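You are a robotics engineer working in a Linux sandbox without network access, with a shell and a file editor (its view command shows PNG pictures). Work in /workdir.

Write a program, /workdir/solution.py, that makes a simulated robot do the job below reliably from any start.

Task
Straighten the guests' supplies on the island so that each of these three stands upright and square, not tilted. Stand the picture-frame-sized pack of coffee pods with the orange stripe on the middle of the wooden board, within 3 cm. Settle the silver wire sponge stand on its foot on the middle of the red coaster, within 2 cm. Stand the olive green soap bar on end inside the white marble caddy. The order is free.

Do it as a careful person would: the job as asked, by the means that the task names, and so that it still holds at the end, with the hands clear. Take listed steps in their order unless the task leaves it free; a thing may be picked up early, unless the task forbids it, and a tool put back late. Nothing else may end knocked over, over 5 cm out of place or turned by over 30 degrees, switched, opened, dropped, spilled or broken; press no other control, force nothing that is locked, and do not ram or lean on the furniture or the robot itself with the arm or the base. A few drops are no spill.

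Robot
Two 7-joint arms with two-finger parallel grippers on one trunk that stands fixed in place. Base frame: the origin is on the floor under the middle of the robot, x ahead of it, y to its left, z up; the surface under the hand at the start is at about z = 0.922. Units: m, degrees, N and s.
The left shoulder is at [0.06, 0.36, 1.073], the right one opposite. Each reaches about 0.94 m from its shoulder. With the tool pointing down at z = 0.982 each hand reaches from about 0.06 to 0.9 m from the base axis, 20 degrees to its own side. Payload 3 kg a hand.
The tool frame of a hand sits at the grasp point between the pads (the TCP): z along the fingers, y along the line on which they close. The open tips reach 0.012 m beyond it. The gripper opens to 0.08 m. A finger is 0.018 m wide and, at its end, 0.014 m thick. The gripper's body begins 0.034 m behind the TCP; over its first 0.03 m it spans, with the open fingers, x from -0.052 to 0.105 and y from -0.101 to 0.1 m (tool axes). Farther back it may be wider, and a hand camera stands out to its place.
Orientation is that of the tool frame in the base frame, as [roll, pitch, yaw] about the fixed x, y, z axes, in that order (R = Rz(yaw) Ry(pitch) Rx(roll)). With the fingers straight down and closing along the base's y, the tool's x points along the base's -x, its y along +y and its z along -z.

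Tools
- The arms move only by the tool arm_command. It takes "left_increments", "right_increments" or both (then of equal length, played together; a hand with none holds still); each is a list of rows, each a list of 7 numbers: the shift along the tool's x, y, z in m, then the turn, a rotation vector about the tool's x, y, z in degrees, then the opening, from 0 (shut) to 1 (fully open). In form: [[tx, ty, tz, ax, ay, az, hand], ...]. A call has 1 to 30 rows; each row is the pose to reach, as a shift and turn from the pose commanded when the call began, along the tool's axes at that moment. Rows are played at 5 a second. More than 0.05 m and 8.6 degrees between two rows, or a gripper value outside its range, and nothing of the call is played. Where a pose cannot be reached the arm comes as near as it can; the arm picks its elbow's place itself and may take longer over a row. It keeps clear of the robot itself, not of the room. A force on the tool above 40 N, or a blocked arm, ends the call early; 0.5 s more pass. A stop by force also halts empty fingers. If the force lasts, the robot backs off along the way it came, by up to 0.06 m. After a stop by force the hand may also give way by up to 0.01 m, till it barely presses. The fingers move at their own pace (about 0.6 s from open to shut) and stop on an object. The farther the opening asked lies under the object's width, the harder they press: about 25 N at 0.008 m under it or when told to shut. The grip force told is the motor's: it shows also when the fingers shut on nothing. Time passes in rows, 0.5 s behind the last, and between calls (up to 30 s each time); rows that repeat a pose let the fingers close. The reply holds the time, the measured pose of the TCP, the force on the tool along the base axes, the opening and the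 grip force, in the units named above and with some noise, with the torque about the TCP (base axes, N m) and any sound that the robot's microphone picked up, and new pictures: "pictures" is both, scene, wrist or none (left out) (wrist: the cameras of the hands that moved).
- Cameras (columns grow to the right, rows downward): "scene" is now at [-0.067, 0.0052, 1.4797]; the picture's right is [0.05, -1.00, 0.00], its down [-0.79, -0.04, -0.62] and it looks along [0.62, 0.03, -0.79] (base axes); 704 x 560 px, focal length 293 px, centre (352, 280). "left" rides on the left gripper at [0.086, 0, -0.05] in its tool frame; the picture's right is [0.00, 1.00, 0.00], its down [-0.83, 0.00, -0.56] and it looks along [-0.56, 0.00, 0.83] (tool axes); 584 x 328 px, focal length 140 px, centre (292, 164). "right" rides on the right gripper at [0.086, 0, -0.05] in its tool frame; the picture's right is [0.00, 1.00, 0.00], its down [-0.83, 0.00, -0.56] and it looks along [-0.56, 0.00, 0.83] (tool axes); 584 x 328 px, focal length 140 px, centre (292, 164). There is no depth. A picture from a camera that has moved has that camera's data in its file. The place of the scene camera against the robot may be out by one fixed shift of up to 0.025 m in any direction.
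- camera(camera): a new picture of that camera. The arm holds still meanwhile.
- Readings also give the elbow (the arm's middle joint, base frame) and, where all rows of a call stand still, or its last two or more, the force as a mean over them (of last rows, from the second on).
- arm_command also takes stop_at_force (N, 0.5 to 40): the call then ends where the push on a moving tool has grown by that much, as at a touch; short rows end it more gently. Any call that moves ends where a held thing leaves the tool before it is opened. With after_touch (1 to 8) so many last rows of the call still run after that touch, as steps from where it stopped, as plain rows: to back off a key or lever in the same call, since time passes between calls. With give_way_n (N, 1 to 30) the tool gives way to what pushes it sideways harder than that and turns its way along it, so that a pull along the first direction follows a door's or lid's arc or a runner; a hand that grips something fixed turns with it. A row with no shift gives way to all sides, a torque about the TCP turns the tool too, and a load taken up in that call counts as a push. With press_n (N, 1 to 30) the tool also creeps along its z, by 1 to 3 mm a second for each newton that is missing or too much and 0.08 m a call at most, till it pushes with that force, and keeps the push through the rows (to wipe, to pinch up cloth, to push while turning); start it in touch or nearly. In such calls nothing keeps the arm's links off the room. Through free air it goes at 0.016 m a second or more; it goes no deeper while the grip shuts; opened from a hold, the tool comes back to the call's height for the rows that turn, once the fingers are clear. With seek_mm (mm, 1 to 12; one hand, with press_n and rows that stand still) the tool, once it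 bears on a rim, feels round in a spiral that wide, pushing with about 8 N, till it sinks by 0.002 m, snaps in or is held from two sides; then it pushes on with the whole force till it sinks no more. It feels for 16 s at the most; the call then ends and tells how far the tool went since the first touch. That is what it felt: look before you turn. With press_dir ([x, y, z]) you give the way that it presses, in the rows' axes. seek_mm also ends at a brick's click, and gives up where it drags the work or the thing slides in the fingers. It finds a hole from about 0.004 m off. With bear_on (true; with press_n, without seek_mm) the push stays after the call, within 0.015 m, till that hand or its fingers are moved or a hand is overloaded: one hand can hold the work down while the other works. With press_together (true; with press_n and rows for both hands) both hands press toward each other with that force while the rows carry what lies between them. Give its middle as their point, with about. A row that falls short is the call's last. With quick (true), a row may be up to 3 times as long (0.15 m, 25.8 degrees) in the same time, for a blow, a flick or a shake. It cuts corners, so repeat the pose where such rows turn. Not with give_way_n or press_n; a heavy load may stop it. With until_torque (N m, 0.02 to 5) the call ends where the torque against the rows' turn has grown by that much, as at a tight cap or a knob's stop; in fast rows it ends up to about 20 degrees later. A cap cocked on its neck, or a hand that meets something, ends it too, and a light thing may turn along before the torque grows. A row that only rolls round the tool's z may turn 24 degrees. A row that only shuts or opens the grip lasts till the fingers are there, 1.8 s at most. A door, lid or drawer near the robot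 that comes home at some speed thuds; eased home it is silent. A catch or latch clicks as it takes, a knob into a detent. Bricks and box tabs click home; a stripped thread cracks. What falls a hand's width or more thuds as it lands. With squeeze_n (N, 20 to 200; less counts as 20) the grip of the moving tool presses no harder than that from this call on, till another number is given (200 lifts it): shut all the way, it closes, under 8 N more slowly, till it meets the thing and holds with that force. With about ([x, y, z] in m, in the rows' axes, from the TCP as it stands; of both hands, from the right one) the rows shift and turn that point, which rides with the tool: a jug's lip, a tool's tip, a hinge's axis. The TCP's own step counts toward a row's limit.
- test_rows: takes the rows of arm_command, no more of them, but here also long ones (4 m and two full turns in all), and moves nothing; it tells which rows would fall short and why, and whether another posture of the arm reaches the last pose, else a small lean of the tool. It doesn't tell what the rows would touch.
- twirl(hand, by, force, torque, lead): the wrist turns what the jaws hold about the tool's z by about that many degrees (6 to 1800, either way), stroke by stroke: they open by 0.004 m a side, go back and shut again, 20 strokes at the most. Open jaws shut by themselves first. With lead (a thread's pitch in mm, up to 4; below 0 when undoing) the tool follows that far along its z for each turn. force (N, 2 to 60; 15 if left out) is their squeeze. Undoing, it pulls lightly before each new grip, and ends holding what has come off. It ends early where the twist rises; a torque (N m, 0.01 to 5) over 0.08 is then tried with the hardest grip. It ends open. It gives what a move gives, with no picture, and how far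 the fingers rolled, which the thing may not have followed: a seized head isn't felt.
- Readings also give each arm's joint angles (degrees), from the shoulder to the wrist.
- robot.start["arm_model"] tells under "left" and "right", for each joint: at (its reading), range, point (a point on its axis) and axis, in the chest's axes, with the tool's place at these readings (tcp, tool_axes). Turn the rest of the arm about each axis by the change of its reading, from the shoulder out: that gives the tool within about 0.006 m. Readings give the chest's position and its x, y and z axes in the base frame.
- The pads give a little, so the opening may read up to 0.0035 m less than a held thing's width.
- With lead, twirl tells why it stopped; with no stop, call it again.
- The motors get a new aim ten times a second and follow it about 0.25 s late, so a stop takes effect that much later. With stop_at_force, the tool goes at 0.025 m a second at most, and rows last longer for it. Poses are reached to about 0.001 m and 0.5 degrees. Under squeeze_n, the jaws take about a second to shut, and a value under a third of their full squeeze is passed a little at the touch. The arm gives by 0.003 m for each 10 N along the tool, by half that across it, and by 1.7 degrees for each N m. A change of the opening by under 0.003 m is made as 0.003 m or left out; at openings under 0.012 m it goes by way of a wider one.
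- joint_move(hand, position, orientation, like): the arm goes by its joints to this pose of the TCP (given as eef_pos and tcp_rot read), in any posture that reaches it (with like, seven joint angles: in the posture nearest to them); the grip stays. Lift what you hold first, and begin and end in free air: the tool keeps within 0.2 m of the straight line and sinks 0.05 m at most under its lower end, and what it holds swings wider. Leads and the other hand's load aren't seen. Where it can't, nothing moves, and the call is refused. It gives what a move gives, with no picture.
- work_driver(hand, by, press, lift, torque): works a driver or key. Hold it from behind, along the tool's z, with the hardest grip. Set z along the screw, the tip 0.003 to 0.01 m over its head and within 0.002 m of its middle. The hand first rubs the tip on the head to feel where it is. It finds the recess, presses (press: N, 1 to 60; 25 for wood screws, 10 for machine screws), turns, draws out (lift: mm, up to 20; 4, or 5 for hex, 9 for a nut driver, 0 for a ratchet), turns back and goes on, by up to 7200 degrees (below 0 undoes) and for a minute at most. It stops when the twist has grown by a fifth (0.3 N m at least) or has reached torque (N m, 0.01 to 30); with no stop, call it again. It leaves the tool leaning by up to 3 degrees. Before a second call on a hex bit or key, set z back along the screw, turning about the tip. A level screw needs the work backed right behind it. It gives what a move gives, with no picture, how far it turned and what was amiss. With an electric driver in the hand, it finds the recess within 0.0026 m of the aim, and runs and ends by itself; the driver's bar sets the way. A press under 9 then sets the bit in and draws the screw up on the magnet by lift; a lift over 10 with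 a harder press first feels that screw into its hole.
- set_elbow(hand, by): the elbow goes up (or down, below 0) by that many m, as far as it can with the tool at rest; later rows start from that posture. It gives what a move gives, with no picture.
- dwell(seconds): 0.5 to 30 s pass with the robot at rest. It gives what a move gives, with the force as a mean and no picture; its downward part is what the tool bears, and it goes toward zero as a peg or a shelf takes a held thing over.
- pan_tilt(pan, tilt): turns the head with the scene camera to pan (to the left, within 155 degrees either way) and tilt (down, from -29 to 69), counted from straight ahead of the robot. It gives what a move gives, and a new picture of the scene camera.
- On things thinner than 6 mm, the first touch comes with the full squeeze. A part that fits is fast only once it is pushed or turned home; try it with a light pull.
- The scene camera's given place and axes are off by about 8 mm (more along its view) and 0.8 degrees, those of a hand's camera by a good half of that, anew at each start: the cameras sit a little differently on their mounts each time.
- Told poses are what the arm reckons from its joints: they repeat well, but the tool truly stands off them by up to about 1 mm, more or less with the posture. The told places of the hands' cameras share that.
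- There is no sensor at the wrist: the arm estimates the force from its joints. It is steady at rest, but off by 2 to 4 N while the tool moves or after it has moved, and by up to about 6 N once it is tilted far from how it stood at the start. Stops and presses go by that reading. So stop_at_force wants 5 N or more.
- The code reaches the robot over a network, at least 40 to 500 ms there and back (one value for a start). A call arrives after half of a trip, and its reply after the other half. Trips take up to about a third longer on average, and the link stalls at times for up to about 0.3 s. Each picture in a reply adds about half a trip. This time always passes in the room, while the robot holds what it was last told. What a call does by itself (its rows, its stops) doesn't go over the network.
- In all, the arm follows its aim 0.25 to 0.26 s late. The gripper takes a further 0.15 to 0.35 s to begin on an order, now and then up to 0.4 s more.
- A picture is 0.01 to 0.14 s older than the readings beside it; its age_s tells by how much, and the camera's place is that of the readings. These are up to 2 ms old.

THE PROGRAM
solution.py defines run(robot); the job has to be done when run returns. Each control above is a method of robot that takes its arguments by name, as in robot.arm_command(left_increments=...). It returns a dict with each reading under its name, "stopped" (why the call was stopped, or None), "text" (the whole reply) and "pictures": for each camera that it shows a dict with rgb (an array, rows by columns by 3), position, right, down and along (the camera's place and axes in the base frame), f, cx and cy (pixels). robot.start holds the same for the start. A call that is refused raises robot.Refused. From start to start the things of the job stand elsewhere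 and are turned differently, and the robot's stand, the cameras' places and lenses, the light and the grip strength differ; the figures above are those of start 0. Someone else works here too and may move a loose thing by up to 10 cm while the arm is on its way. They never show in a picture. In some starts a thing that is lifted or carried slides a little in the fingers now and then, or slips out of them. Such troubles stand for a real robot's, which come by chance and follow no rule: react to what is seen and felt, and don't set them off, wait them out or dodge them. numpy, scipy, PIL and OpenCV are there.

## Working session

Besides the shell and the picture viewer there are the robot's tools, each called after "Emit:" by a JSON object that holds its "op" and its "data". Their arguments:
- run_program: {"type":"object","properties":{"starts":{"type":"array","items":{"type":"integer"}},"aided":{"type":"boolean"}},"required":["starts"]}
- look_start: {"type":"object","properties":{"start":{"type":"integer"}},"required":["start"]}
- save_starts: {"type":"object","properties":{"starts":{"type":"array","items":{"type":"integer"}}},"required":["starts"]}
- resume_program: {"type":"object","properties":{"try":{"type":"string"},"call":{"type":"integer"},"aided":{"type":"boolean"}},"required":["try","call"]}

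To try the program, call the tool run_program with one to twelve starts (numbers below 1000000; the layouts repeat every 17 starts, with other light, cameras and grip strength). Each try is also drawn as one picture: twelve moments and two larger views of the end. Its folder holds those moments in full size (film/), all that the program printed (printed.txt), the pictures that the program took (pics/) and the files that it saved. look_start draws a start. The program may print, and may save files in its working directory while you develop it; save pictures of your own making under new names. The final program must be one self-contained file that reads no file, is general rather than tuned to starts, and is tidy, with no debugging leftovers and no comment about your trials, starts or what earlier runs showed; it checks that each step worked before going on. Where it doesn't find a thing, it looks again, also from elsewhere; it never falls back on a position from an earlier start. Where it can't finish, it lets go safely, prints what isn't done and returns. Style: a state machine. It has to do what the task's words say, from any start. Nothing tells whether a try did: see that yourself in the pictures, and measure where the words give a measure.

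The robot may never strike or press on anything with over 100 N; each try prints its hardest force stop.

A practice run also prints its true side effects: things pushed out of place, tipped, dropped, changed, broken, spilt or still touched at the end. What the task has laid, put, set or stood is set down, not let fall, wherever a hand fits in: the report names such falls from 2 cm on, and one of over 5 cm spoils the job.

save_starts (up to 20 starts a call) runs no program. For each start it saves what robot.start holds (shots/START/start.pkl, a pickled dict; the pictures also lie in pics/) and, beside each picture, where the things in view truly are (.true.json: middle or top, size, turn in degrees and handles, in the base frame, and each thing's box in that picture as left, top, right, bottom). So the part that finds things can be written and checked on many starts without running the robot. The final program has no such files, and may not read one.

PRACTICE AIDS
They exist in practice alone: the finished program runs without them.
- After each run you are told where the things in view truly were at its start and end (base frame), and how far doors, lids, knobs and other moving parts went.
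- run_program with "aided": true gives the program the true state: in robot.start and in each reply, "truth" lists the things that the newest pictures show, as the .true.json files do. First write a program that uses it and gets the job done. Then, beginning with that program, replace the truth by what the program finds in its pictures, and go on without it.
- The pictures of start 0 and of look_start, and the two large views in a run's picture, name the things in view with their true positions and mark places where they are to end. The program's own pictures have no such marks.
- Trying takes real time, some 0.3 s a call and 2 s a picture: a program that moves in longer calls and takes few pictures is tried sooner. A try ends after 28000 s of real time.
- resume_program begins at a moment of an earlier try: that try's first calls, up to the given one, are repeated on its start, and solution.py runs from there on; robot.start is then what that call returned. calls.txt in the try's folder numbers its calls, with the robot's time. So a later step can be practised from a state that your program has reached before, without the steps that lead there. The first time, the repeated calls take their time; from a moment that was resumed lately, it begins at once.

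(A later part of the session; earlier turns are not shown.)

```bash
cd /workdir && cat src/g_job.py
```

```text
# ------------------------------------------------------------------------------ the job

TOUR = (((0.30, 0.27, 1.20, -10, 15), (0.30, -0.15, 1.24, 10, 15)),       # viewpoints, left and right
        ((0.56, 0.26, 1.26, -150, 0), (0.56, -0.16, 1.21, 150, 0)),
        ((0.42, 0.40, 1.27, -80, -5), (0.42, -0.32, 1.27, 80, -5)))
PRIORITY = {PACK: 3, SOAP: 11, STAND: 0}
MOST_APPROACHES = 14
MOST_SEARCHES = 3
MOST_AIMS = 8
MOST_STEPS = 400
MOST_TILT = 4
MOST_OFFSET = {PACK: 0.02, SOAP: 0.02, STAND: 0.007}


class State(Enum):
    SURVEY = auto()
    SEEK = auto()
    CHOOSE = auto()
    APPROACH = auto()
    GRASP = auto()
    CARRY = auto()
    AIM = auto()
    SET_DOWN = auto()
    TIP_UP = auto()
    RELEASE = auto()
    ABANDON = auto()
    RECOVER = auto()
    REVIEW = auto()
    FINISH = auto()
    DONE = auto()


class Job:
    """The state machine.  Each state is the method of that name, which returns the next state."""

    def __init__(self, robot):
        self.robot, self.rig, self.scene = robot, Rig(robot), Scene()
        self.planner = Planner(self.rig, self.scene)
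        self.plan = self.route = None
        self.carrying = self.reviewed = False
        self.dangle = Pose()                         # how the held thing hangs off its planned, upright pose
        self.placed = set()                          # things that the hand has set down at their spots
        self.approaches, self.searches, self.aims = Counter(), Counter(), 0

    def run(self):
        state, steps = State.SURVEY, 0
        while state is not State.DONE:
            steps += 1
            if steps == MOST_STEPS:
                state = State.FINISH
            try:
                state = getattr(self, state.name.lower())()
            except Exception as error:               # whatever it is, nothing may be left hanging in the hand
                print(f"Cannot go on from {state.name}: {error!r}")
                state = State.DONE if state is State.FINISH else State.FINISH

    # -------------------------------------------------------------------------- states

    def survey(self):
        """Look from all round, true up the cameras and find the things."""
        self.rig.reading = self.robot.pan_tilt(pan=4, tilt=48)
        views = self.rig.look() + self.tour()
        calibrate(views, self.rig.mounts)
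        for thing in THINGS:
            self.scene.find(thing, views, WHOLE_TOP, fallen=False)
        self.scene.chart(views)
        return State.CHOOSE

    def seek(self):
        """Look for a lost thing: first closely where it was last seen, then all over from new places."""
        thing = self.to_seek()[0]
        before, earlier = self.scene.lost[thing], self.searches[thing]
        if before is not None and not earlier:
            point = before(thing.middle)
            views, spots, doubt = self.circle(point), around(point, 0.2), 0.6
        else:
            shift = (0.08 * (-1) ** earlier, 0, 0.03 * earlier)
            views, spots, doubt = self.tour(shift), self.scene.island(), 1.0
        self.scene.follow(views, THINGS)
        self.scene.find(thing, views, spots, thing in TASKS, doubt)
        self.searches[thing] = earlier + 1 if thing in self.scene.lost else 0
        if before is not None and not self.scene.has_left(thing, before):
            self.scene.steady.add(thing)
        return State.CHOOSE

    def choose(self):
        """Take on the thing that is easiest to move now."""
        if self.to_seek():
            return State.SEEK
        plans = [self.planner.plan(thing) for thing in TASKS if self.is_due(thing)]
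        self.plan = min(filter(None, plans), key=lambda plan: plan.cost - PRIORITY[plan.thing], default=None)
        if self.plan:
            return State.APPROACH
        return State.FINISH if self.reviewed else State.REVIEW

    def approach(self):
        """Bring the open hand to the thing, checking on the way that nothing has been moved."""
        plan, rig = self.plan, self.rig
        self.approaches[plan.thing] += 1
        self.reviewed = False
        self.scene.places[plan.thing] = plan.start
        self.make_way()
        rig.unwind(plan.hand)
        rig.asked_gap[plan.hand] = plan.gap
        if not rig.travel(**{plan.hand: self.grip_pose().backed(STAND_OFF)}):
            return self.back_off(self.grip_pose())
        if self.sees_change():
            return State.CHOOSE
        if not rig.move(plan.hand, self.grip_pose().backed(STAND_OFF), step=0.025):
            return self.back_off(self.grip_pose())
        return State.CHOOSE if self.sees_change() else State.GRASP

    def grasp(self):
        """Ease the fingers round the thing, shut them and check that it is between them."""
        plan, rig, grip = self.plan, self.rig, self.grip_pose()
        if not rig.move(plan.hand, grip.backed(STAND_OFF), grip, step=0.004, stop_at_force=7):
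            if not rig.is_at(plan.hand, grip):
                return self.back_off(grip)
            rig.move(plan.hand, rig.pose(plan.hand).backed(0.002))
        tool = rig.pose(plan.hand)
        plan.grasp = Pose(self.scene.places[plan.thing].inverse()(tool.p), plan.grasp.R)
        plan.start = tool @ plan.grasp.inverse()
        self.route = self.planner.route(plan)
        if self.route is None:
            return self.back_off(grip)
        if self.sees_change():
            return State.RECOVER
        self.placed.discard(plan.thing)
        self.scene.steady.discard(plan.thing)
        rig.set_gap(plan.hand, 0, squeeze_n=plan.thing.squeeze)
        if not self.holds() or abs(rig.gap(plan.hand) - plan.width) > 0.006:
            return self.back_off(grip)
        self.carrying, self.aims = True, 0
        return State.CARRY

    def carry(self):
        """Follow the route, but stop for another look before it climbs over anything tall."""
        plan, route = self.plan, self.route
        climb = np.flatnonzero(route.p[:, 2] > route.p[1, 2] + 0.04)
        if len(climb) and norm((route.p[climb[0]] - route.p[0])[:2]) > 0.1:
            route = route[:np.flatnonzero(route.p[:climb[0], 2] < route.p[1, 2] + 0.01)[-1] + 1]
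        if not self.rig.play({plan.hand: route}, step=0.014, degrees=5) and not self.felt_slip():
            self.planner.failures.append((plan.hand, plan.goal @ plan.grasp))
        return State.AIM if self.holds() else State.RECOVER

    def aim(self):
        """See how the thing sits in the hand and where its goal is now."""
        plan, scene, rig = self.plan, self.scene, self.rig
        thing, support, tool = plan.thing, TASKS[plan.thing][0], rig.pose(plan.hand)
        self.aims += 1
        views, pinched = rig.look(), self.pinches()
        scene.places[thing], self.dangle = scene.places[thing] @ self.dangle, Pose()
        seen = scene.follow_in_hand(views, thing, tool, askew=pinched or thing is STAND)
        if (pinched and not seen) or self.aims > MOST_AIMS:
            return State.ABANDON
        scene.follow(views, self.planner.others(thing), focus=support)
        place = scene.places[thing]
        if pinched and place.tilt < 35:              # it would swing back if it were turned upright in the air
            scene.places[thing] = thing.tipping_up(place)[-1] @ place
            self.dangle = scene.places[thing].inverse() @ place
        plan.grasp = scene.places[thing].inverse() @ tool
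        nearly_there = plan.final and norm((plan.goal.p - place.p)[:2]) < 0.12
        firm = not pinched and box_distance(plan.grasp.p, thing.boxes) < 0.004
        self.plan = self.planner.plan(thing, held=plan, secure=firm or nearly_there) or plan
        if self.plan is plan:
            return State.ABANDON
        self.route = self.planner.route(self.plan)
        rig.set_gap(plan.hand, 0)
        if not self.holds():
            return State.RECOVER
        return State.SET_DOWN if norm((self.route.p[-1] - tool.p)[:2]) < 0.015 else State.CARRY

    def set_down(self):
        """Lower the thing until it is felt to stand."""
        plan, rig = self.plan, self.rig
        above, goal = rig.pose(plan.hand), plan.goal @ plan.grasp
        if rig.move(plan.hand, goal.at_least(above.p[2]), goal.raised(0.008), step=0.004, stop_at_force=7):
            rig.move(plan.hand, goal.raised(-0.015), step=0.001, stop_at_force=5)
        touched = rig.reading["stopped"] and not self.felt_slip()
        if touched and rig.pose(plan.hand).p[2] < goal.p[2] + 0.012:
            return State.TIP_UP if self.dangle.tilt > 1 else State.RELEASE
        if self.holds():
            self.planner.failures.append((plan.hand, goal))
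            rig.move(plan.hand, rig.pose(plan.hand).raised(0.005))
        return State.AIM if self.holds() else State.RECOVER

    def tip_up(self):
        """Tip a thing that hung askew onto its foot, now that the foot's edge is down."""
        plan, tool = self.plan, self.rig.pose(self.plan.hand)
        motion = plan.thing.tipping_up(tool @ plan.grasp.inverse() @ self.dangle)
        arrived = self.rig.play({plan.hand: motion @ tool}, step=0.003, degrees=2, stop_at_force=12)
        return State.RELEASE if arrived else State.RECOVER

    def release(self):
        """Let go, draw back and see that the thing stays as it was put."""
        plan = self.plan
        self.let_go()
        self.scene.places[plan.thing] = plan.goal
        self.scene.follow(self.rig.look(), THINGS, focus=plan.thing)
        self.searches.clear()
        if plan.final:
            self.placed.add(plan.thing)
        return State.RECOVER if plan.thing in self.scene.lost else State.CHOOSE

    def abandon(self):
        """There is no way on with this grip: put the thing down where it is."""
        self.put_down()
        return State.RECOVER

    def recover(self):
        """The thing is not where it should be: draw back, and feel whether it has caught on a finger."""
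        plan, rig, scene = self.plan, self.rig, self.scene
        self.let_go()
        if plan.thing in scene.places:
            scene.lose(plan.thing)
        if rig.move(plan.hand, rig.pose(plan.hand).at_least(TRAVEL_Z - 0.04), step=0.025):
            rig.set_gap(plan.hand, 0)
            if rig.gap(plan.hand) > EMPTY_GAP:
                del scene.lost[plan.thing]
                self.carrying = self.holds()
                return State.AIM
        rig.asked_gap[plan.hand] = FULL_GAP
        return State.CHOOSE

    def review(self):
        """With the hands clear, look at everything once more from all round."""
        views = self.tour()
        for thing in [thing for thing in THINGS if thing in self.scene.places]:
            spots = around(self.scene.middle(thing), 0.12)
            self.scene.lose(thing)
            self.scene.find(thing, views, spots, fallen=thing in TASKS, doubt=0.6)
        self.reviewed = True
        return State.CHOOSE

    def finish(self):
        """Put down whatever is still held, and say what is not done."""
        if self.carrying:
            self.put_down()
            self.let_go()
        for thing, (support, _) in TASKS.items():
            if not self.is_done(thing):
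                print(f"Not done: the {thing.name} does not stand at its place ({support.name}).")
        return State.DONE

    # -------------------------------------------------------------------------- steps and checks

    def to_seek(self):
        return [thing for thing in self.scene.lost if self.searches[thing] < MOST_SEARCHES]

    def is_due(self, thing):
        """Whether to move the thing now; one that has fallen is stood up even if its spot is not in sight."""
        places = self.scene.places
        return (thing in places and (TASKS[thing][0] in places or places[thing].tilt > MOST_TILT)
                and not self.is_done(thing) and self.approaches[thing] < MOST_APPROACHES)

    def is_done(self, thing):
        (support, spot), places = TASKS[thing], self.scene.places
        if thing not in self.placed or thing not in places or support not in places:
            return False
        pose = places[support].inverse() @ places[thing]
        offset = pose(thing.base) - spot
        return pose.tilt < MOST_TILT and abs(offset[2]) < 0.006 and norm(offset[:2]) < MOST_OFFSET[thing]

    def grip_pose(self):
        return self.scene.places[self.plan.thing] @ self.plan.grasp @ Pose(R=turn("x", self.plan.roll))

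    def felt_slip(self):
        return "left the tool" in (self.rig.reading["stopped"] or "")

    def pinches(self):
        """Whether the jaws have lost the planned hold and have the thing by a wire or a corner."""
        return abs(self.rig.gap(self.plan.hand) - self.plan.width) > 0.004

    def holds(self):
        """Whether anything is between the jaws; the thing's place goes along with the hand."""
        plan, rig = self.plan, self.rig
        if self.felt_slip():
            rig.set_gap(plan.hand, 0)
        self.scene.places[plan.thing] = rig.pose(plan.hand) @ plan.grasp.inverse()
        return rig.gap(plan.hand) > EMPTY_GAP

    def sees_change(self):
        """Look again; True if a thing is no longer about where the plan has it."""
        before = dict(self.scene.places)
        self.scene.follow(self.rig.look(), THINGS, focus=self.plan.thing)
        return any(self.scene.has_left(thing, place) for thing, place in before.items())

    def back_off(self, tool):
        self.planner.failures.append((self.plan.hand, tool))
        return State.RECOVER

    def put_down(self):
        hand = self.plan.hand
        if self.holds():
            tool = self.rig.pose(hand)
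            self.rig.move(hand, tool.raised(TABLE_Z + 0.015 - tool.p[2]), step=0.002, stop_at_force=6)

    def let_go(self):
        """Open as far as there is room for, and draw the hand back along its fingers."""
        plan, rig, tool = self.plan, self.rig, self.rig.pose(self.plan.hand)
        if rig.asked_gap[plan.hand] == 0 and rig.gap(plan.hand) > EMPTY_GAP:
            width, pinched = rig.gap(plan.hand), self.pinches()
            balls = gripper_balls(open_gap(width))
            room = clearance(tool(balls[:, :3]), balls[:, 3], self.planner.others(plan.thing))
            rig.set_gap(plan.hand, release_gap(width))
            if room > 0.005 and not pinched:
                rig.set_gap(plan.hand, open_gap(width))
        rig.move(plan.hand, tool.backed(STAND_OFF))
        rig.asked_gap[plan.hand] = FULL_GAP
        self.carrying, self.dangle = False, Pose()

    def make_way(self):
        """Send the idle hand aside, where its camera sees the work."""
        idle, side = ("right", -1) if self.plan.hand == "left" else ("left", 1)
        ends = np.array([self.plan.start.p, self.plan.goal.p])
        y = side * np.clip((side * ends[:, 1]).max() + 0.36, 0.35, 0.7)
        self.rig.travel(**{idle: looking_at(ends.mean(0), 0.45, y)})

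    def tour(self, shift=(0, 0, 0)):
        """Views of the whole top."""
        return self.views_from([[Pose(shift) @ tool_pose(*place) for place in stop] for stop in TOUR])

    def circle(self, point):
        """Views from all round one point."""
        x, y = np.clip(point[:2], (0.33, -0.3), (0.55, 0.35))
        return self.views_from([(looking_at(point, x + ahead, y + 0.19), looking_at(point, x - ahead, y - 0.19))
                                for ahead in (0.13, 0, -0.13)])

    def views_from(self, stops):
        views = []
        for left, right in stops:
            if not self.rig.travel(left=left, right=right):
                self.rig.travel(left=left)
                self.rig.travel(right=right)
            views += self.rig.look(HANDS)
        return views + self.rig.look(["scene"])


def run(robot):
    Job(robot).run()
```

```bash
cd /workdir && cat src/a_head.py src/b_things.py src/f_plan.py
```

```text
"""Stand the pod pack on the board, the sponge stand on the coaster and the soap in the caddy.

Things are found by fitting outline models of them to the pictures of all three cameras.
A state machine (class Job) moves one thing at a time, looks again before each grip and each
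set-down, and stands up whatever has fallen over.  Lengths are in metres and angles in degrees;
the shapes of the things and of the gripper are written in millimetres.
"""

import contextlib
import itertools
from collections import Counter
from dataclasses import dataclass, field, replace
from enum import Enum, auto
from functools import cached_property

import cv2
import numpy as np
from scipy import ndimage, optimize
from scipy.spatial import ConvexHull
from scipy.spatial.transform import Rotation

MM = 0.001
TABLE_Z = 0.922
TRAVEL_Z = TABLE_Z + 0.27        # an empty hand passes over everything at this height
MIDDLE_OF_WORK = (0.45, 0.08, TABLE_Z)
FULL_GAP = 0.08
EMPTY_GAP = 0.001                # jaws shut farther than this hold nothing
HANDS = ("left", "right")
CAMERAS = (*HANDS, "scene")
X, Y, UP = np.eye(3)
FINGERS_DOWN = np.diag([-1.0, 1.0, -1.0])


# ------------------------------------------------------------------------------ geometry

def turn(axes, degrees):
    return Rotation.from_euler(axes, degrees, degrees=True).as_matrix()


def from_rotvec(radians):
    return Rotation.from_rotvec(radians).as_matrix()


def wrap(degrees, period=360.0):
    return (degrees + period / 2) % period - period / 2


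def norm(vectors):
    return np.linalg.norm(vectors, axis=-1)


def unit(vectors):
    return vectors / (norm(vectors)[..., None] + 1e-12)


def ramp(values, zero, one):
    return np.clip((values - zero) / (one - zero), 0, 1)


def grid(*axes):
    """All combinations of the given values, one to a row."""
    return np.stack(np.meshgrid(*axes, indexing="ij"), -1).reshape(-1, len(axes))


def divide(path, count):
    """Points that cut a line of straight pieces into so many equal parts."""
    path = np.array(path, float)
    along = np.r_[0, np.cumsum(norm(np.diff(path, axis=0)))]
    return np.column_stack([np.interp(np.linspace(0, along[-1], count + 1), along, column) for column in path.T])


class Pose:
    """A rigid frame with origin p and axes R (as columns), or an array of such frames."""

    def __init__(self, p=(0, 0, 0), R=np.eye(3)):
        p, R = np.asarray(p, float), np.asarray(R, float)
        shape = np.broadcast_shapes(p.shape[:-1], R.shape[:-2])
        self.p = np.broadcast_to(p, (*shape, 3)).copy()
        self.R = np.broadcast_to(R, (*shape, 3, 3)).copy()

    @staticmethod
    def join(poses):
        poses = list(poses)
        return Pose(np.concatenate([pose.p.reshape(-1, 3) for pose in poses]),
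                    np.concatenate([pose.R.reshape(-1, 3, 3) for pose in poses]))

    def __len__(self):
        return len(self.p)

    def __getitem__(self, index):
        return Pose(self.p[index], self.R[index])

    def __matmul__(self, other):
        return Pose(self.p + (self.R @ other.p[..., None])[..., 0], self.R @ other.R)

    def __call__(self, points):
        """Points given in this frame (or in each of these frames), in the parent frame."""
        points = np.asarray(points)
        origin = self.p if points.ndim == 1 else self.p[..., None, :]
        return points @ self.R.swapaxes(-1, -2) + origin

    def inverse(self):
        return Pose(R=self.R.swapaxes(-1, -2)) @ Pose(-self.p)

    def raised(self, by):
        return Pose(self.p + np.multiply.outer(by, UP), self.R)

    def backed(self, by):
        return self @ Pose(-by * UP)

    def at_least(self, z):
        return self.raised(np.maximum(z - self.p[..., 2], 0))

    def angle_to(self, other):
        return np.degrees(np.arccos(np.clip(((self.R * other.R).sum((-1, -2)) - 1) / 2, -1, 1)))

    @property
    def yaw(self):
        R = self.R
        return np.degrees(np.arctan2(R[..., 1, 0] - R[..., 0, 1], R[..., 0, 0] + R[..., 1, 1]))

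    @property
    def tilt(self):
        return np.degrees(np.arccos(np.clip(self.R[..., 2, 2], -1, 1)))


def tool_pose(x, y, z, heading, pitch=0.0):
    """Fingers down, with the hand camera looking toward the heading."""
    return Pose([x, y, z], turn("z", heading) @ turn("y", pitch) @ FINGERS_DOWN)


def looking_at(point, x, y, z=TRAVEL_Z + 0.02):
    """The tool at the given place, with the point in clear sight of its camera."""
    way = point - (x, y, z)
    slope = np.degrees(np.arctan2(norm(way[:2]) + 0.086, 0.05 - way[2]))
    return tool_pose(x, y, z, np.degrees(np.arctan2(way[1], way[0])), np.clip(25 - slope, -35, 15))


def box_distance(points, boxes):
    """Signed distance from each point to the nearest of some boxes (low corner, high corner)."""
    nearest = np.inf
    for low, high in boxes:
        beyond = np.maximum(low - points, points - high)
        nearest = np.minimum(nearest, norm(np.maximum(beyond, 0)) + np.minimum(beyond.max(-1), 0))
    return nearest


# ------------------------------------------------------------------------------ the things
#
# A thing's frame lies under its middle when it stands upright.  What it looks like is a table of
# marks, each a short piece of edge or a spot of colour: its point, its direction, two planes, its
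# colour (-1 for an edge), its weight for an eye in front of just one plane and of both, and its
# toll.  Evidence under the toll counts against a pose; common colours have a high one.

COLOURS = {"red": 0.3, "orange": 0.3, "olive": 0.3, "dark": 0.6, "grey": 0.8, "wiry": 0.6, "wood": 0.9}
EDGE_TOLL = 0.18
ALL_ROUND = (0, 0, 0, 1)
MARK_STEP = 12.0
STOPPERS = ((-21, -17, 99), (-52, 14, 115))          # the tips of the two that stand in the caddy


def mark(point, direction=X, planes=(ALL_ROUND,) * 2, colour=None, weights=(0, 1)):
    index = list(COLOURS).index(colour) if colour else -1
    return [*point, *direction, *planes[0], *planes[1], index, *weights, COLOURS.get(colour, EDGE_TOLL)]


def mark_weights(marks, eyes):
    first, second = (np.float32(eyes) @ marks[:, k:k + 3].T + marks[:, k + 3] > 0 for k in (6, 10))
    return (first ^ second) * marks[:, 15] + (first & second) * marks[:, 16]


def wire(path, step=MARK_STEP, **look):
    """Marks along a line."""
    ends = divide(path, round(norm(np.diff(path, axis=0)).sum() / step))
    return [mark((a + b) / 2, unit(b - a), **look) for a, b in zip(ends, ends[1:])]


def paint(triangle, plane, colour, step=MARK_STEP):
    """Spots of colour spread evenly over a triangle."""
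    sides = triangle[1:] - triangle[0]
    count = round(norm(np.cross(*sides)) / (2 * step) ** 2)
    parts = np.outer(np.arange(count) + 0.4, (0.7549, 0.5698)) % 1
    parts = np.where(parts.sum(1, keepdims=True) > 1, 1 - parts, parts)
    return [mark(point, planes=(plane, plane), colour=colour) for point in triangle[0] + parts @ sides]


def solid(points, colour=None, stands_out=False, step=MARK_STEP):
    """Marks of a convex body; if it stands out, its colour is not expected just around it."""
    hull, marks = ConvexHull(points), []
    for face, (corners, plane) in enumerate(zip(hull.points[hull.simplices], hull.equations)):
        if colour:
            marks += paint(corners, plane, colour, step)
        for corner, neighbour in enumerate(hull.neighbors[face]):
            ends, beside = np.delete(corners, corner, 0), hull.equations[neighbour]
            flatness = plane[:3] @ beside[:3]
            if neighbour > face and flatness < 0.999:
                marks += wire(ends, step, planes=(plane, beside), weights=(1, 0.5 * (flatness < 0.5)))
                if stands_out:
                    marks += wire(ends + 7 * unit(plane[:3] + beside[:3]), step, planes=(plane, beside),
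                                  colour=colour, weights=(-0.5, 0))
    return marks


def block(x0, x1, y0, y1, z0, z1):
    return grid([x0, x1], [y0, y1], [z0, z1]).astype(float)


def ring(middle, radius, across=Y):
    angles = np.linspace(0, 2 * np.pi, 13)
    return middle + radius * (np.outer(np.cos(angles), X) + np.outer(np.sin(angles), across))


def slab(x, y, height, corner):
    return np.r_[block(-x, x, corner - y, y - corner, 0, height), block(corner - x, x - corner, -y, y, 0, height)]


def pack_marks():
    front, not_behind = ((0, -1, 0, 10),) * 2, ((0, -1, 0, 30),) * 2
    marks = solid(block(-69, 69, 23.5, 26, 0, 164))
    marks += wire([(-69, 23.5, 143.5), (69, 23.5, 143.5)], planes=front)
    for z, colour in ((157, "orange"), (149, "orange"), (127, "grey")):
        marks += wire([(-66, 23.5, z), (66, 23.5, z)], 6, planes=front, colour=colour)
    for x, z in grid([-28, 28], [35, 90]):
        marks += wire(ring((x, 0, z), 14, UP), 8, planes=not_behind, colour="dark")
    return marks


def stand_marks():
    wires = [[(x, 8.5, z), (x, 36.5, z)] for x in (-38, 34) for z in (53, 109)]
    for y in (8.5, 36.5):
        wires += [[(x, y, 54), (x, y, 178)] for x in (-38, -2, 34)]
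        wires += [[(-35, y, z), (31, y, z)] for z in (53, 80, 107, 133.5, 160, 183)]
    marks = solid(np.r_[ring((12.5, -12, 6), 18.5), ring((12.5, -12, 62), 18.5)], step=6)
    marks += solid(np.r_[ring((12.5, -12, 1), 26), ring((12.5, -12, 7), 22)], step=8)
    for path in wires:
        marks += wire(path) + wire(path, 24, colour="wiry")
    return marks


def soap_marks():
    points = np.r_[slab(30.5, 13.7, 82, 5) + 5 * UP, block(-25.5, 25.5, -8.7, 8.7, 0, 92)]
    return solid(points, "olive", stands_out=True, step=10)


def caddy_marks():
    across = np.linspace(-1, 1, 9)
    rim = np.array([*[(80 * x, -48, 58 + 22 * x * x) for x in across],
                    *[(-80 * x, 48, 126 - 15 * x * x) for x in across], (-80, -48, 80)])
    feet = np.array([(-80, -48, 0), (80, -48, 0), (80, 48, 0), (-80, 48, 0)], float)
    tops = feet + np.outer([80, 80, 111, 111], UP)
    walls = [(0, -1, 0, -48), (1, 0, 0, -80), (0, 1, 0, -48), (-1, 0, 0, -80)]
    marks = wire(rim, 18) + wire(rim * (74 / 80, 42 / 48, 1), 18)
    for x, y, top in STOPPERS:
        marks += wire([(x, y, top - 35), (x, y, top - 23)], 1, planes=((0, -0.7, 0.7, -70),) * 2,
                      colour="dark", weights=(0, 2))
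    for k, wall in enumerate(walls):
        lower = 20 * UP * (k == 0)
        marks += wire([feet[k], feet[k - 3]], planes=(wall, wall))
        marks += wire([feet[k], tops[k]], planes=(wall, walls[k - 1]), weights=(1, 0.5))
        marks += paint(np.array([feet[k], feet[k - 3], tops[k] - lower]), wall, "grey")
        marks += paint(np.array([tops[k - 3] - lower, tops[k] - lower, feet[k - 3]]), wall, "grey")
    return marks


def boxes_mm(*spans):
    return np.array([block(*span)[[0, -1]] for span in spans]) * MM


def filled(box, step, inset=0.0):
    halves = np.maximum((box[1] - box[0]) / 2 - inset, 0)
    return box.mean(0) + grid(*[np.linspace(-half, half, int(np.ceil(2 * half / step)) + 1) for half in halves])


@dataclass(eq=False)
class Thing:
    name: str
    marks: list
    boxes: np.ndarray            # cover it, for collision checks
    least_fit: float             # score for each view's worth of marks, to count as seen
    period: float = 360          # it looks the same when turned by this much
    opaque: slice = field(default_factory=lambda: slice(None))   # the boxes that hide what is behind
    holds: tuple = ()            # point, turn of the jaws from its y axis, width there, extra cost
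    squeeze: float = 40
    sag: float = 0               # room to leave under it on the way, lest it drag if it slides in the fingers
    base: tuple = (0, 0, 0)      # the point that goes on the middle of its spot

    def __post_init__(self):
        self.marks = np.random.default_rng(0).permutation(np.array(self.marks, np.float32))
        self.marks[:, [0, 1, 2, 9, 13]] *= MM
        self.marks[:, 15:17] /= mark_weights(self.marks, np.array([[0.15, -0.3, 0.35]])).clip(0).mean()
        self.corners = np.concatenate([grid(*box.T) for box in self.boxes])
        self.middle = (self.corners.min(0) + self.corners.max(0)) / 2
        self.skin = np.concatenate([filled(box, 0.03) for box in self.boxes])
        self.bulk = np.reshape([point for box in self.boxes[self.opaque]
                                for point in filled(box, 0.012, 0.006)], (-1, 3))

    def rests(self):
        """The ways in which it can lie or stand on a level top."""
        hull = ConvexHull(self.corners)
        normals, face = np.unique(hull.equations[:, :3].round(3), axis=0, return_inverse=True)
        a, b, c = hull.points[hull.simplices.T]
        areas = np.bincount(face, norm(np.cross(b - a, c - a)))
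        return [Rotation.align_vectors(-UP, normal)[0].as_matrix() for normal in normals[areas > areas.max() / 8]]

    def tipping_up(self, place):
        """The motion, step by step, that tips it upright about its lowest corner."""
        pivot = min(place(self.corners), key=lambda corner: corner[2])
        swing = Rotation.align_vectors(UP, place.R[:, 2])[0].as_rotvec()
        return Pose(pivot, from_rotvec(np.outer(np.linspace(0, 1, 13), swing))) @ Pose(-pivot)


PACK = Thing("pack of pods", pack_marks(), least_fit=0.12, squeeze=20, sag=0.038,
             boxes=boxes_mm((-69, 69, 23.5, 26, 0, 164), (-66, 66, -26, 24, 0, 125)),
             holds=(((0, 24.8, 142), 0, 2.5, 0),))
STAND = Thing("sponge stand", stand_marks(), least_fit=0.085, opaque=slice(1, 3),
              sag=0.044, base=(0.009, -0.008, 0),
              boxes=boxes_mm((-39.5, 35.5, 6.5, 38.5, 49, 185), (-6, 31, -30.5, 6.5, 0, 62),
                             (-13, 38, -23, -1, 0, 5), (2, 23, -38, 14, 0, 5)),
              holds=(((-2, 22.5, 157), 0, 32, 0), ((-2, 22.5, 163), 0, 32, 1.5), ((31, 22.5, 160), 0, 32, 3),
                     ((-35, 22.5, 160), 0, 32, 3), ((-2, 36.5, 150), 90, 75, 10), ((12.5, -12, 38), 90, 38, 4),
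                     *[((12.5, -12, 30), heading, 38, 5) for heading in range(0, 180, 30)]))
SOAP = Thing("soap bar", soap_marks(), boxes_mm((-31, 31, -14, 14, 0, 92)), least_fit=0.15, period=180,
             holds=(((0, 0, 80), 0, 28, 1), ((12, 0, 68), 0, 28, 0), ((-12, 0, 68), 0, 28, 0),
                    ((18, 0, 80), 0, 28, 3), ((-18, 0, 80), 0, 28, 3),
                    ((0, 5, 62), 90, 62, 3), ((0, -5, 62), 90, 62, 3)))
SOAP_TURNED_OVER = Pose(2 * SOAP.middle, turn("x", 180))
BOARD = Thing("wooden board", solid(slab(170, 110, 22, 8)), boxes_mm((-170, 170, -110, 110, 0, 22)),
              least_fit=0.2, period=180, opaque=slice(0))
COASTER = Thing("coaster", solid(slab(34, 34, 5, 5), "red", stands_out=True, step=8),
                boxes_mm((-34, 34, -34, 34, 0, 5)), least_fit=0.12, period=90, opaque=slice(0))
CADDY = Thing("caddy", caddy_marks(), least_fit=0.14, opaque=slice(1, None), boxes=boxes_mm(
    (-80, 80, -48, 48, 0, 7), (-80, 80, 42, 48, 0, 125),
    (-50, 50, -48, -42, 0, 64), (-80, -50, -48, -42, 0, 78), (50, 80, -48, -42, 0, 78),
    *[(x, x + 6, y, y + 24, 0, 102 + y / 3) for x in (-80, 74) for y in range(-48, 48, 24)],
    *[(x - r, x + r, y - r, y + r, 0, top - under) for x, y, top in STOPPERS for r, under in ((6, 0), (13, 20))]))
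THINGS = (COASTER, SOAP, PACK, CADDY, BOARD, STAND)
TASKS = {PACK: (BOARD, (0, 0, 0.022)), SOAP: (CADDY, (0.028, 0, 0.007)), STAND: (COASTER, (0, 0, 0.005))}


# ------------------------------------------------------------------------------ planning

CARRY_HEIGHT = 0.03              # of a carried thing over the bare top
CLUTTER_HEIGHT = 0.035           # of the towels and other low things on the top
CARRY_MARGIN = 0.018             # between the carried thing, or the gripper, and any other thing
STAND_OFF = 0.06                 # the hand comes in and goes out along its fingers for this far


@dataclass
class Plan:
    thing: Thing
    hand: str
    grasp: Pose                  # the tool in the thing's frame
    width: float                 # of the thing between the pads
    start: Pose                  # of the thing
    goal: Pose
    final: bool                  # False for a stop on the bare top, to take a new grip
    cost: float
    gap: float                   # of the jaws on the way in
    roll: float                  # of the jaws on the way in; they turn the thing square as they shut


def open_gap(width):
    return min(width + 0.034, FULL_GAP)


def release_gap(width):
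    return min(width + 0.009, FULL_GAP)


def clearance(points, radii, places):
    """Least distance from each set of balls to the things at their places, up to 0.1 m."""
    distance = np.full(points.shape[:-1], 0.1 + np.max(radii))
    for thing, place in places.items():
        local = (points - place.p) @ place.R
        near = (abs(local - thing.middle) < thing.corners.max(0) - thing.middle + distance[..., None]).all(-1)
        distance[near] = np.minimum(distance[near], box_distance(local[near], thing.boxes))
    return (distance - radii).min(-1)


def posture_cost(arm, tools, gap, others, least_free):
    """How awkward each tool pose is; infinite if it is out of reach or hits something."""
    cost = np.full(len(tools), np.inf)
    balls = gripper_balls(gap)
    middles = tools(balls[:, :3])
    lowest = (middles[..., 2] - balls[:, 3]).min(-1)
    off_trunk = np.min([(norm((middles - arm.points[0] * (1, side, 1))[..., :2]) - balls[:, 3]).min(-1) - keep
                        for side, keep in ((1, 0.1), (-1, 0.16))], 0)        # its own shoulder and the other
    index = np.flatnonzero((tools.tilt > 114) & (lowest > TABLE_Z + 0.001) & (off_trunk > 0))
    way_in = (tools, tools.backed(STAND_OFF / 2), tools.backed(STAND_OFF), tools.backed(STAND_OFF).raised(0.05))
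    free = np.min([clearance(poses[index](balls[:, :3]), balls[:, 3], others) for poses in way_in], 0)
    index, free = index[free > least_free], free[free > least_free]
    if len(index):
        angles, room = arm.solve(tools[index])
        room = np.minimum(room, arm.solve(tools[index].backed(STAND_OFF).at_least(TRAVEL_Z))[1] + 5)
        links = arm.links(angles)[:, 4:]
        arm_free = np.minimum(clearance(links, 0, others), links[..., 2].min(-1) - TABLE_Z) - arm.LINK_RADIUS
        cost[index] = np.where((room > 4) & (arm_free > 0.01),
                               6 * ramp(free, 0.025, 0) ** 2 + 3 * ramp(room, 35, 0) ** 2
                               + 3 * ramp(arm_free, 0.035, 0) + (180 - tools[index].tilt) / 40, np.inf)
    return cost + 3 * ramp(off_trunk, 0.1, 0) ** 2


def grasps(thing):
    """For each hold of the thing: its width, its cost, and the tool poses that leave the thing untouched."""
    for point, heading, width, cost in thing.holds:
        angles = grid([heading, heading + 180], [0, -10, 10, -20, 20, -30, 30, -40, 40, -50, 50, -60, 60])
        poses = Pose(np.array(point) * MM, turn("ZY", angles) @ FINGERS_DOWN)
        balls = gripper_balls(open_gap(width * MM))
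        if poses := poses[clearance(poses(balls[:, :3]), balls[:, 3], {thing: Pose()}) > 0.002]:
            yield width * MM, cost, poses


class Planner:
    """Chooses hand, grip, goal and route for a thing."""

    def __init__(self, rig, scene):
        self.rig, self.scene = rig, scene
        self.failures = []                           # hands and tool poses that did not work out

    def others(self, *things):
        return {other: place for other, place in (self.scene.places | self.scene.lost).items()
                if other not in things and place is not None}

    def final_goals(self, thing):
        """The poses in which the thing stands square at its spot."""
        support, spot = TASKS[thing]
        quarters = turn("z", np.arange(0, 360, 90)[:, None])
        goals = self.scene.places[support] @ Pose(spot, quarters) @ Pose(-np.array(thing.base))
        if thing is SOAP:
            return goals[1::2]                       # beside the stoppers it fits only crosswise
        if thing is PACK:
            return goals[goals.R[:, 0, 1] > 0.3]     # its front stays toward the robot
        return goals

    def stopovers(self, thing, axes):
        """Poses with the given axes on free spots of the top nearby."""
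        middle, offsets = self.scene.middle(thing), (thing.corners - thing.middle) @ axes[0].T
        spots = around(middle, 0.3, 0.05)
        free = np.minimum(self.scene.room(spots), clearance(spots[:, None], 0, self.others(thing)))
        spots = spots[free > min(norm(offsets[:, :2]).max() + 0.02, 0.095)]
        spots = spots[np.argsort(1.2 * norm((spots - middle)[:, :2]) + norm(spots - MIDDLE_OF_WORK))[:8]]
        return Pose.join([Pose(spots[:, None] - axes @ thing.middle, axes).raised(-offsets[:, 2].min())])

    def stages(self, thing, held, secure):
        """Starts and goals for the next move, from the most useful to the least."""
        place, all_round = self.scene.places[thing], turn("z", np.arange(0, 360, 30)[:, None])
        if secure and TASKS[thing][0] in self.scene.places:
            yield place, self.final_goals(thing), True
        standing = self.stopovers(thing, all_round @ turn("z", place.yaw))
        yield place, standing, False
        if place.tilt > 60:
            rest = max(thing.rests(), key=lambda rest: rest[2] @ place.R[2])
            lying = all_round @ rest
            yield place, self.stopovers(thing, lying[np.argsort(lying[:, 0, 2])[:3]]), False    # top to the robot
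        if thing is SOAP and not held:
            yield place @ SOAP_TURNED_OVER, standing, False

    def awkwardness(self, hand, tools, gap, thing, least_free=0.001):
        cost = posture_cost(self.rig.arms[hand], tools, gap, self.others(thing), least_free)
        failed = sum((norm(tools.p - pose.p) < 0.02) & (tools.angle_to(pose) < 25)
                     for its_hand, pose in self.failures if its_hand == hand)
        return np.where(failed < 3, cost + 4 * failed, np.inf)

    def ways_in(self, hand, thing, tools, width):
        """For each tool pose: the cost, gap and roll of the best way to get the jaws there."""
        wide, narrow = open_gap(width), release_gap(width + 0.002)
        ways = np.array([(0, wide, 0, MM), (4, narrow, 0, MM), (4, wide, 20, MM), (4, wide, -20, MM),
                         (12, narrow, 0, -5 * MM)])          # the last may brush a neighbour
        costs = np.array([extra + self.awkwardness(hand, tools @ Pose(R=turn("x", roll)), gap, thing, free)
                          for extra, gap, roll, free in ways])
        return np.column_stack([costs.min(0), ways[costs.argmin(0), 1:3]])

    def options(self, thing, start, goals, final, held):
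        """The best plan for each hand and hold."""
        free = clearance(goals(thing.skin), 0, self.others(thing, TASKS[thing][0]))
        goal_cost = np.where(free > 0.004, 4 * ramp(free, 0.04, 0) ** 2, np.inf)
        goal_cost += goals.angle_to(start) / 200 + (30 if held else 3) * norm(goals.p - start.p) * (not final)
        choices = ([(held.hand, (held.width, 0, Pose.join([held.grasp])))] if held
                   else itertools.product(HANDS, grasps(thing)))
        for hand, (width, extra, poses) in choices:
            ways = np.zeros((1, 3)) if held else self.ways_in(hand, thing, start @ poses, width)
            a, b = grid(np.flatnonzero(np.isfinite(ways[:, 0])), np.flatnonzero(np.isfinite(goal_cost))).T
            cost = self.awkwardness(hand, goals[b] @ poses[a], release_gap(width), thing)
            cost += extra + ways[a, 0] + goal_cost[b]
            if np.isfinite(cost).any():
                k = cost.argmin()
                yield Plan(thing, hand, poses[a[k]], width, start, goals[b[k]], final, cost[k], *ways[a[k], 1:])

    def plan(self, thing, held=None, secure=True):
        """The least awkward way to take the thing to its spot or, failing that, to a free one; or None."""
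        for start, goals, final in self.stages(thing, held, secure):
            for plan in sorted(self.options(thing, start, goals, final, held), key=lambda plan: plan.cost):
                if (route := self.route(plan)) is not None:
                    lift = route.p[:, 2].max() - (plan.goal @ plan.grasp).p[2]
                    return replace(plan, cost=plan.cost + 60 * lift + 30 * (not final))
        return None

    def route(self, plan):
        """Tool poses that take the thing over its goal, round other things rather than over them."""
        thing, arm, others = plan.thing, self.rig.arms[plan.hand], self.others(plan.thing)
        tool, parts = plan.start @ plan.grasp, np.linspace(0, 1, 33)
        ends = np.array([plan.start(thing.middle), plan.goal(thing.middle)]) * (1, 1, 0)
        legs = [0 * X]
        if norm(ends[1] - ends[0]) > 0.08:
            legs += list(0.13 * turn("z", plan.goal.yaw + np.arange(0, 360, 60)[:, None]) @ X)
        routes = []
        for span in ((0, 0.8), (0.3, 0.6)):
            axes = arm.sweep(tool, plan.goal @ plan.grasp, ramp(parts, *span)) @ plan.grasp.R.T
            for first, last in itertools.product(legs, legs):
                middles = divide([ends[0], ends[0] + first, ends[1] + last, ends[1]], len(parts) - 1)
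                for _ in range(3):
                    middles[1:-1] = (middles[:-2] + middles[1:-1] + middles[2:]) / 3
                routes.append(self.lifted(plan, Pose(middles - axes @ thing.middle, axes), others))
        for _, path in sorted(routes, key=lambda route: route[0])[:30]:
            angles, room = arm.solve(path)
            if room.min() > 0 and clearance(arm.links(angles), arm.LINK_RADIUS, others).min() > 0.005:
                return Pose.join([tool, path])
        return None

    def lifted(self, plan, track, others):
        """The cost of carrying the thing along a track, and the tool's path just high enough for it."""
        thing, balls = plan.thing, gripper_balls(plan.width)
        track = track.raised(TABLE_Z - track(thing.corners)[..., 2].min(-1))
        steps = norm(np.diff(track.p[:, :2], axis=0)) + track[:-1].angle_to(track[1:]) / 1000
        along = np.r_[0, np.cumsum(steps)]
        margin = np.minimum(CARRY_MARGIN, 0.005 + 0.15 * np.minimum(along, along[-1] - along))
        sagging = track.raised(-np.maximum(thing.sag - margin, 0.003))
        points = np.hstack([sagging(thing.skin), track(plan.grasp(balls[:, :3]))])
        radii = np.r_[np.zeros(len(thing.skin)), balls[:, 3]]
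        room = self.scene.room(track(thing.corners)).min(-1)
        height = np.where(room > 0, max(CARRY_HEIGHT, thing.sag), CLUTTER_HEIGHT + CARRY_MARGIN)
        blocked = np.arange(len(track))
        while len(blocked):
            lack = margin[blocked] - clearance(points[blocked] + height[blocked, None, None] * UP, radii, others)
            blocked = blocked[lack > 0]
            height[blocked] += lack[lack > 0] + 0.004
        height = (height - 1.5 * np.maximum(abs(along[:, None] - along) - 0.015, 0)).max(1)
        cost = steps @ (1 + 20 * height + 4 * ramp(room, 0.08, 0))[1:] + 15 * height.max()
        return cost, track.raised(height) @ plan.grasp
```

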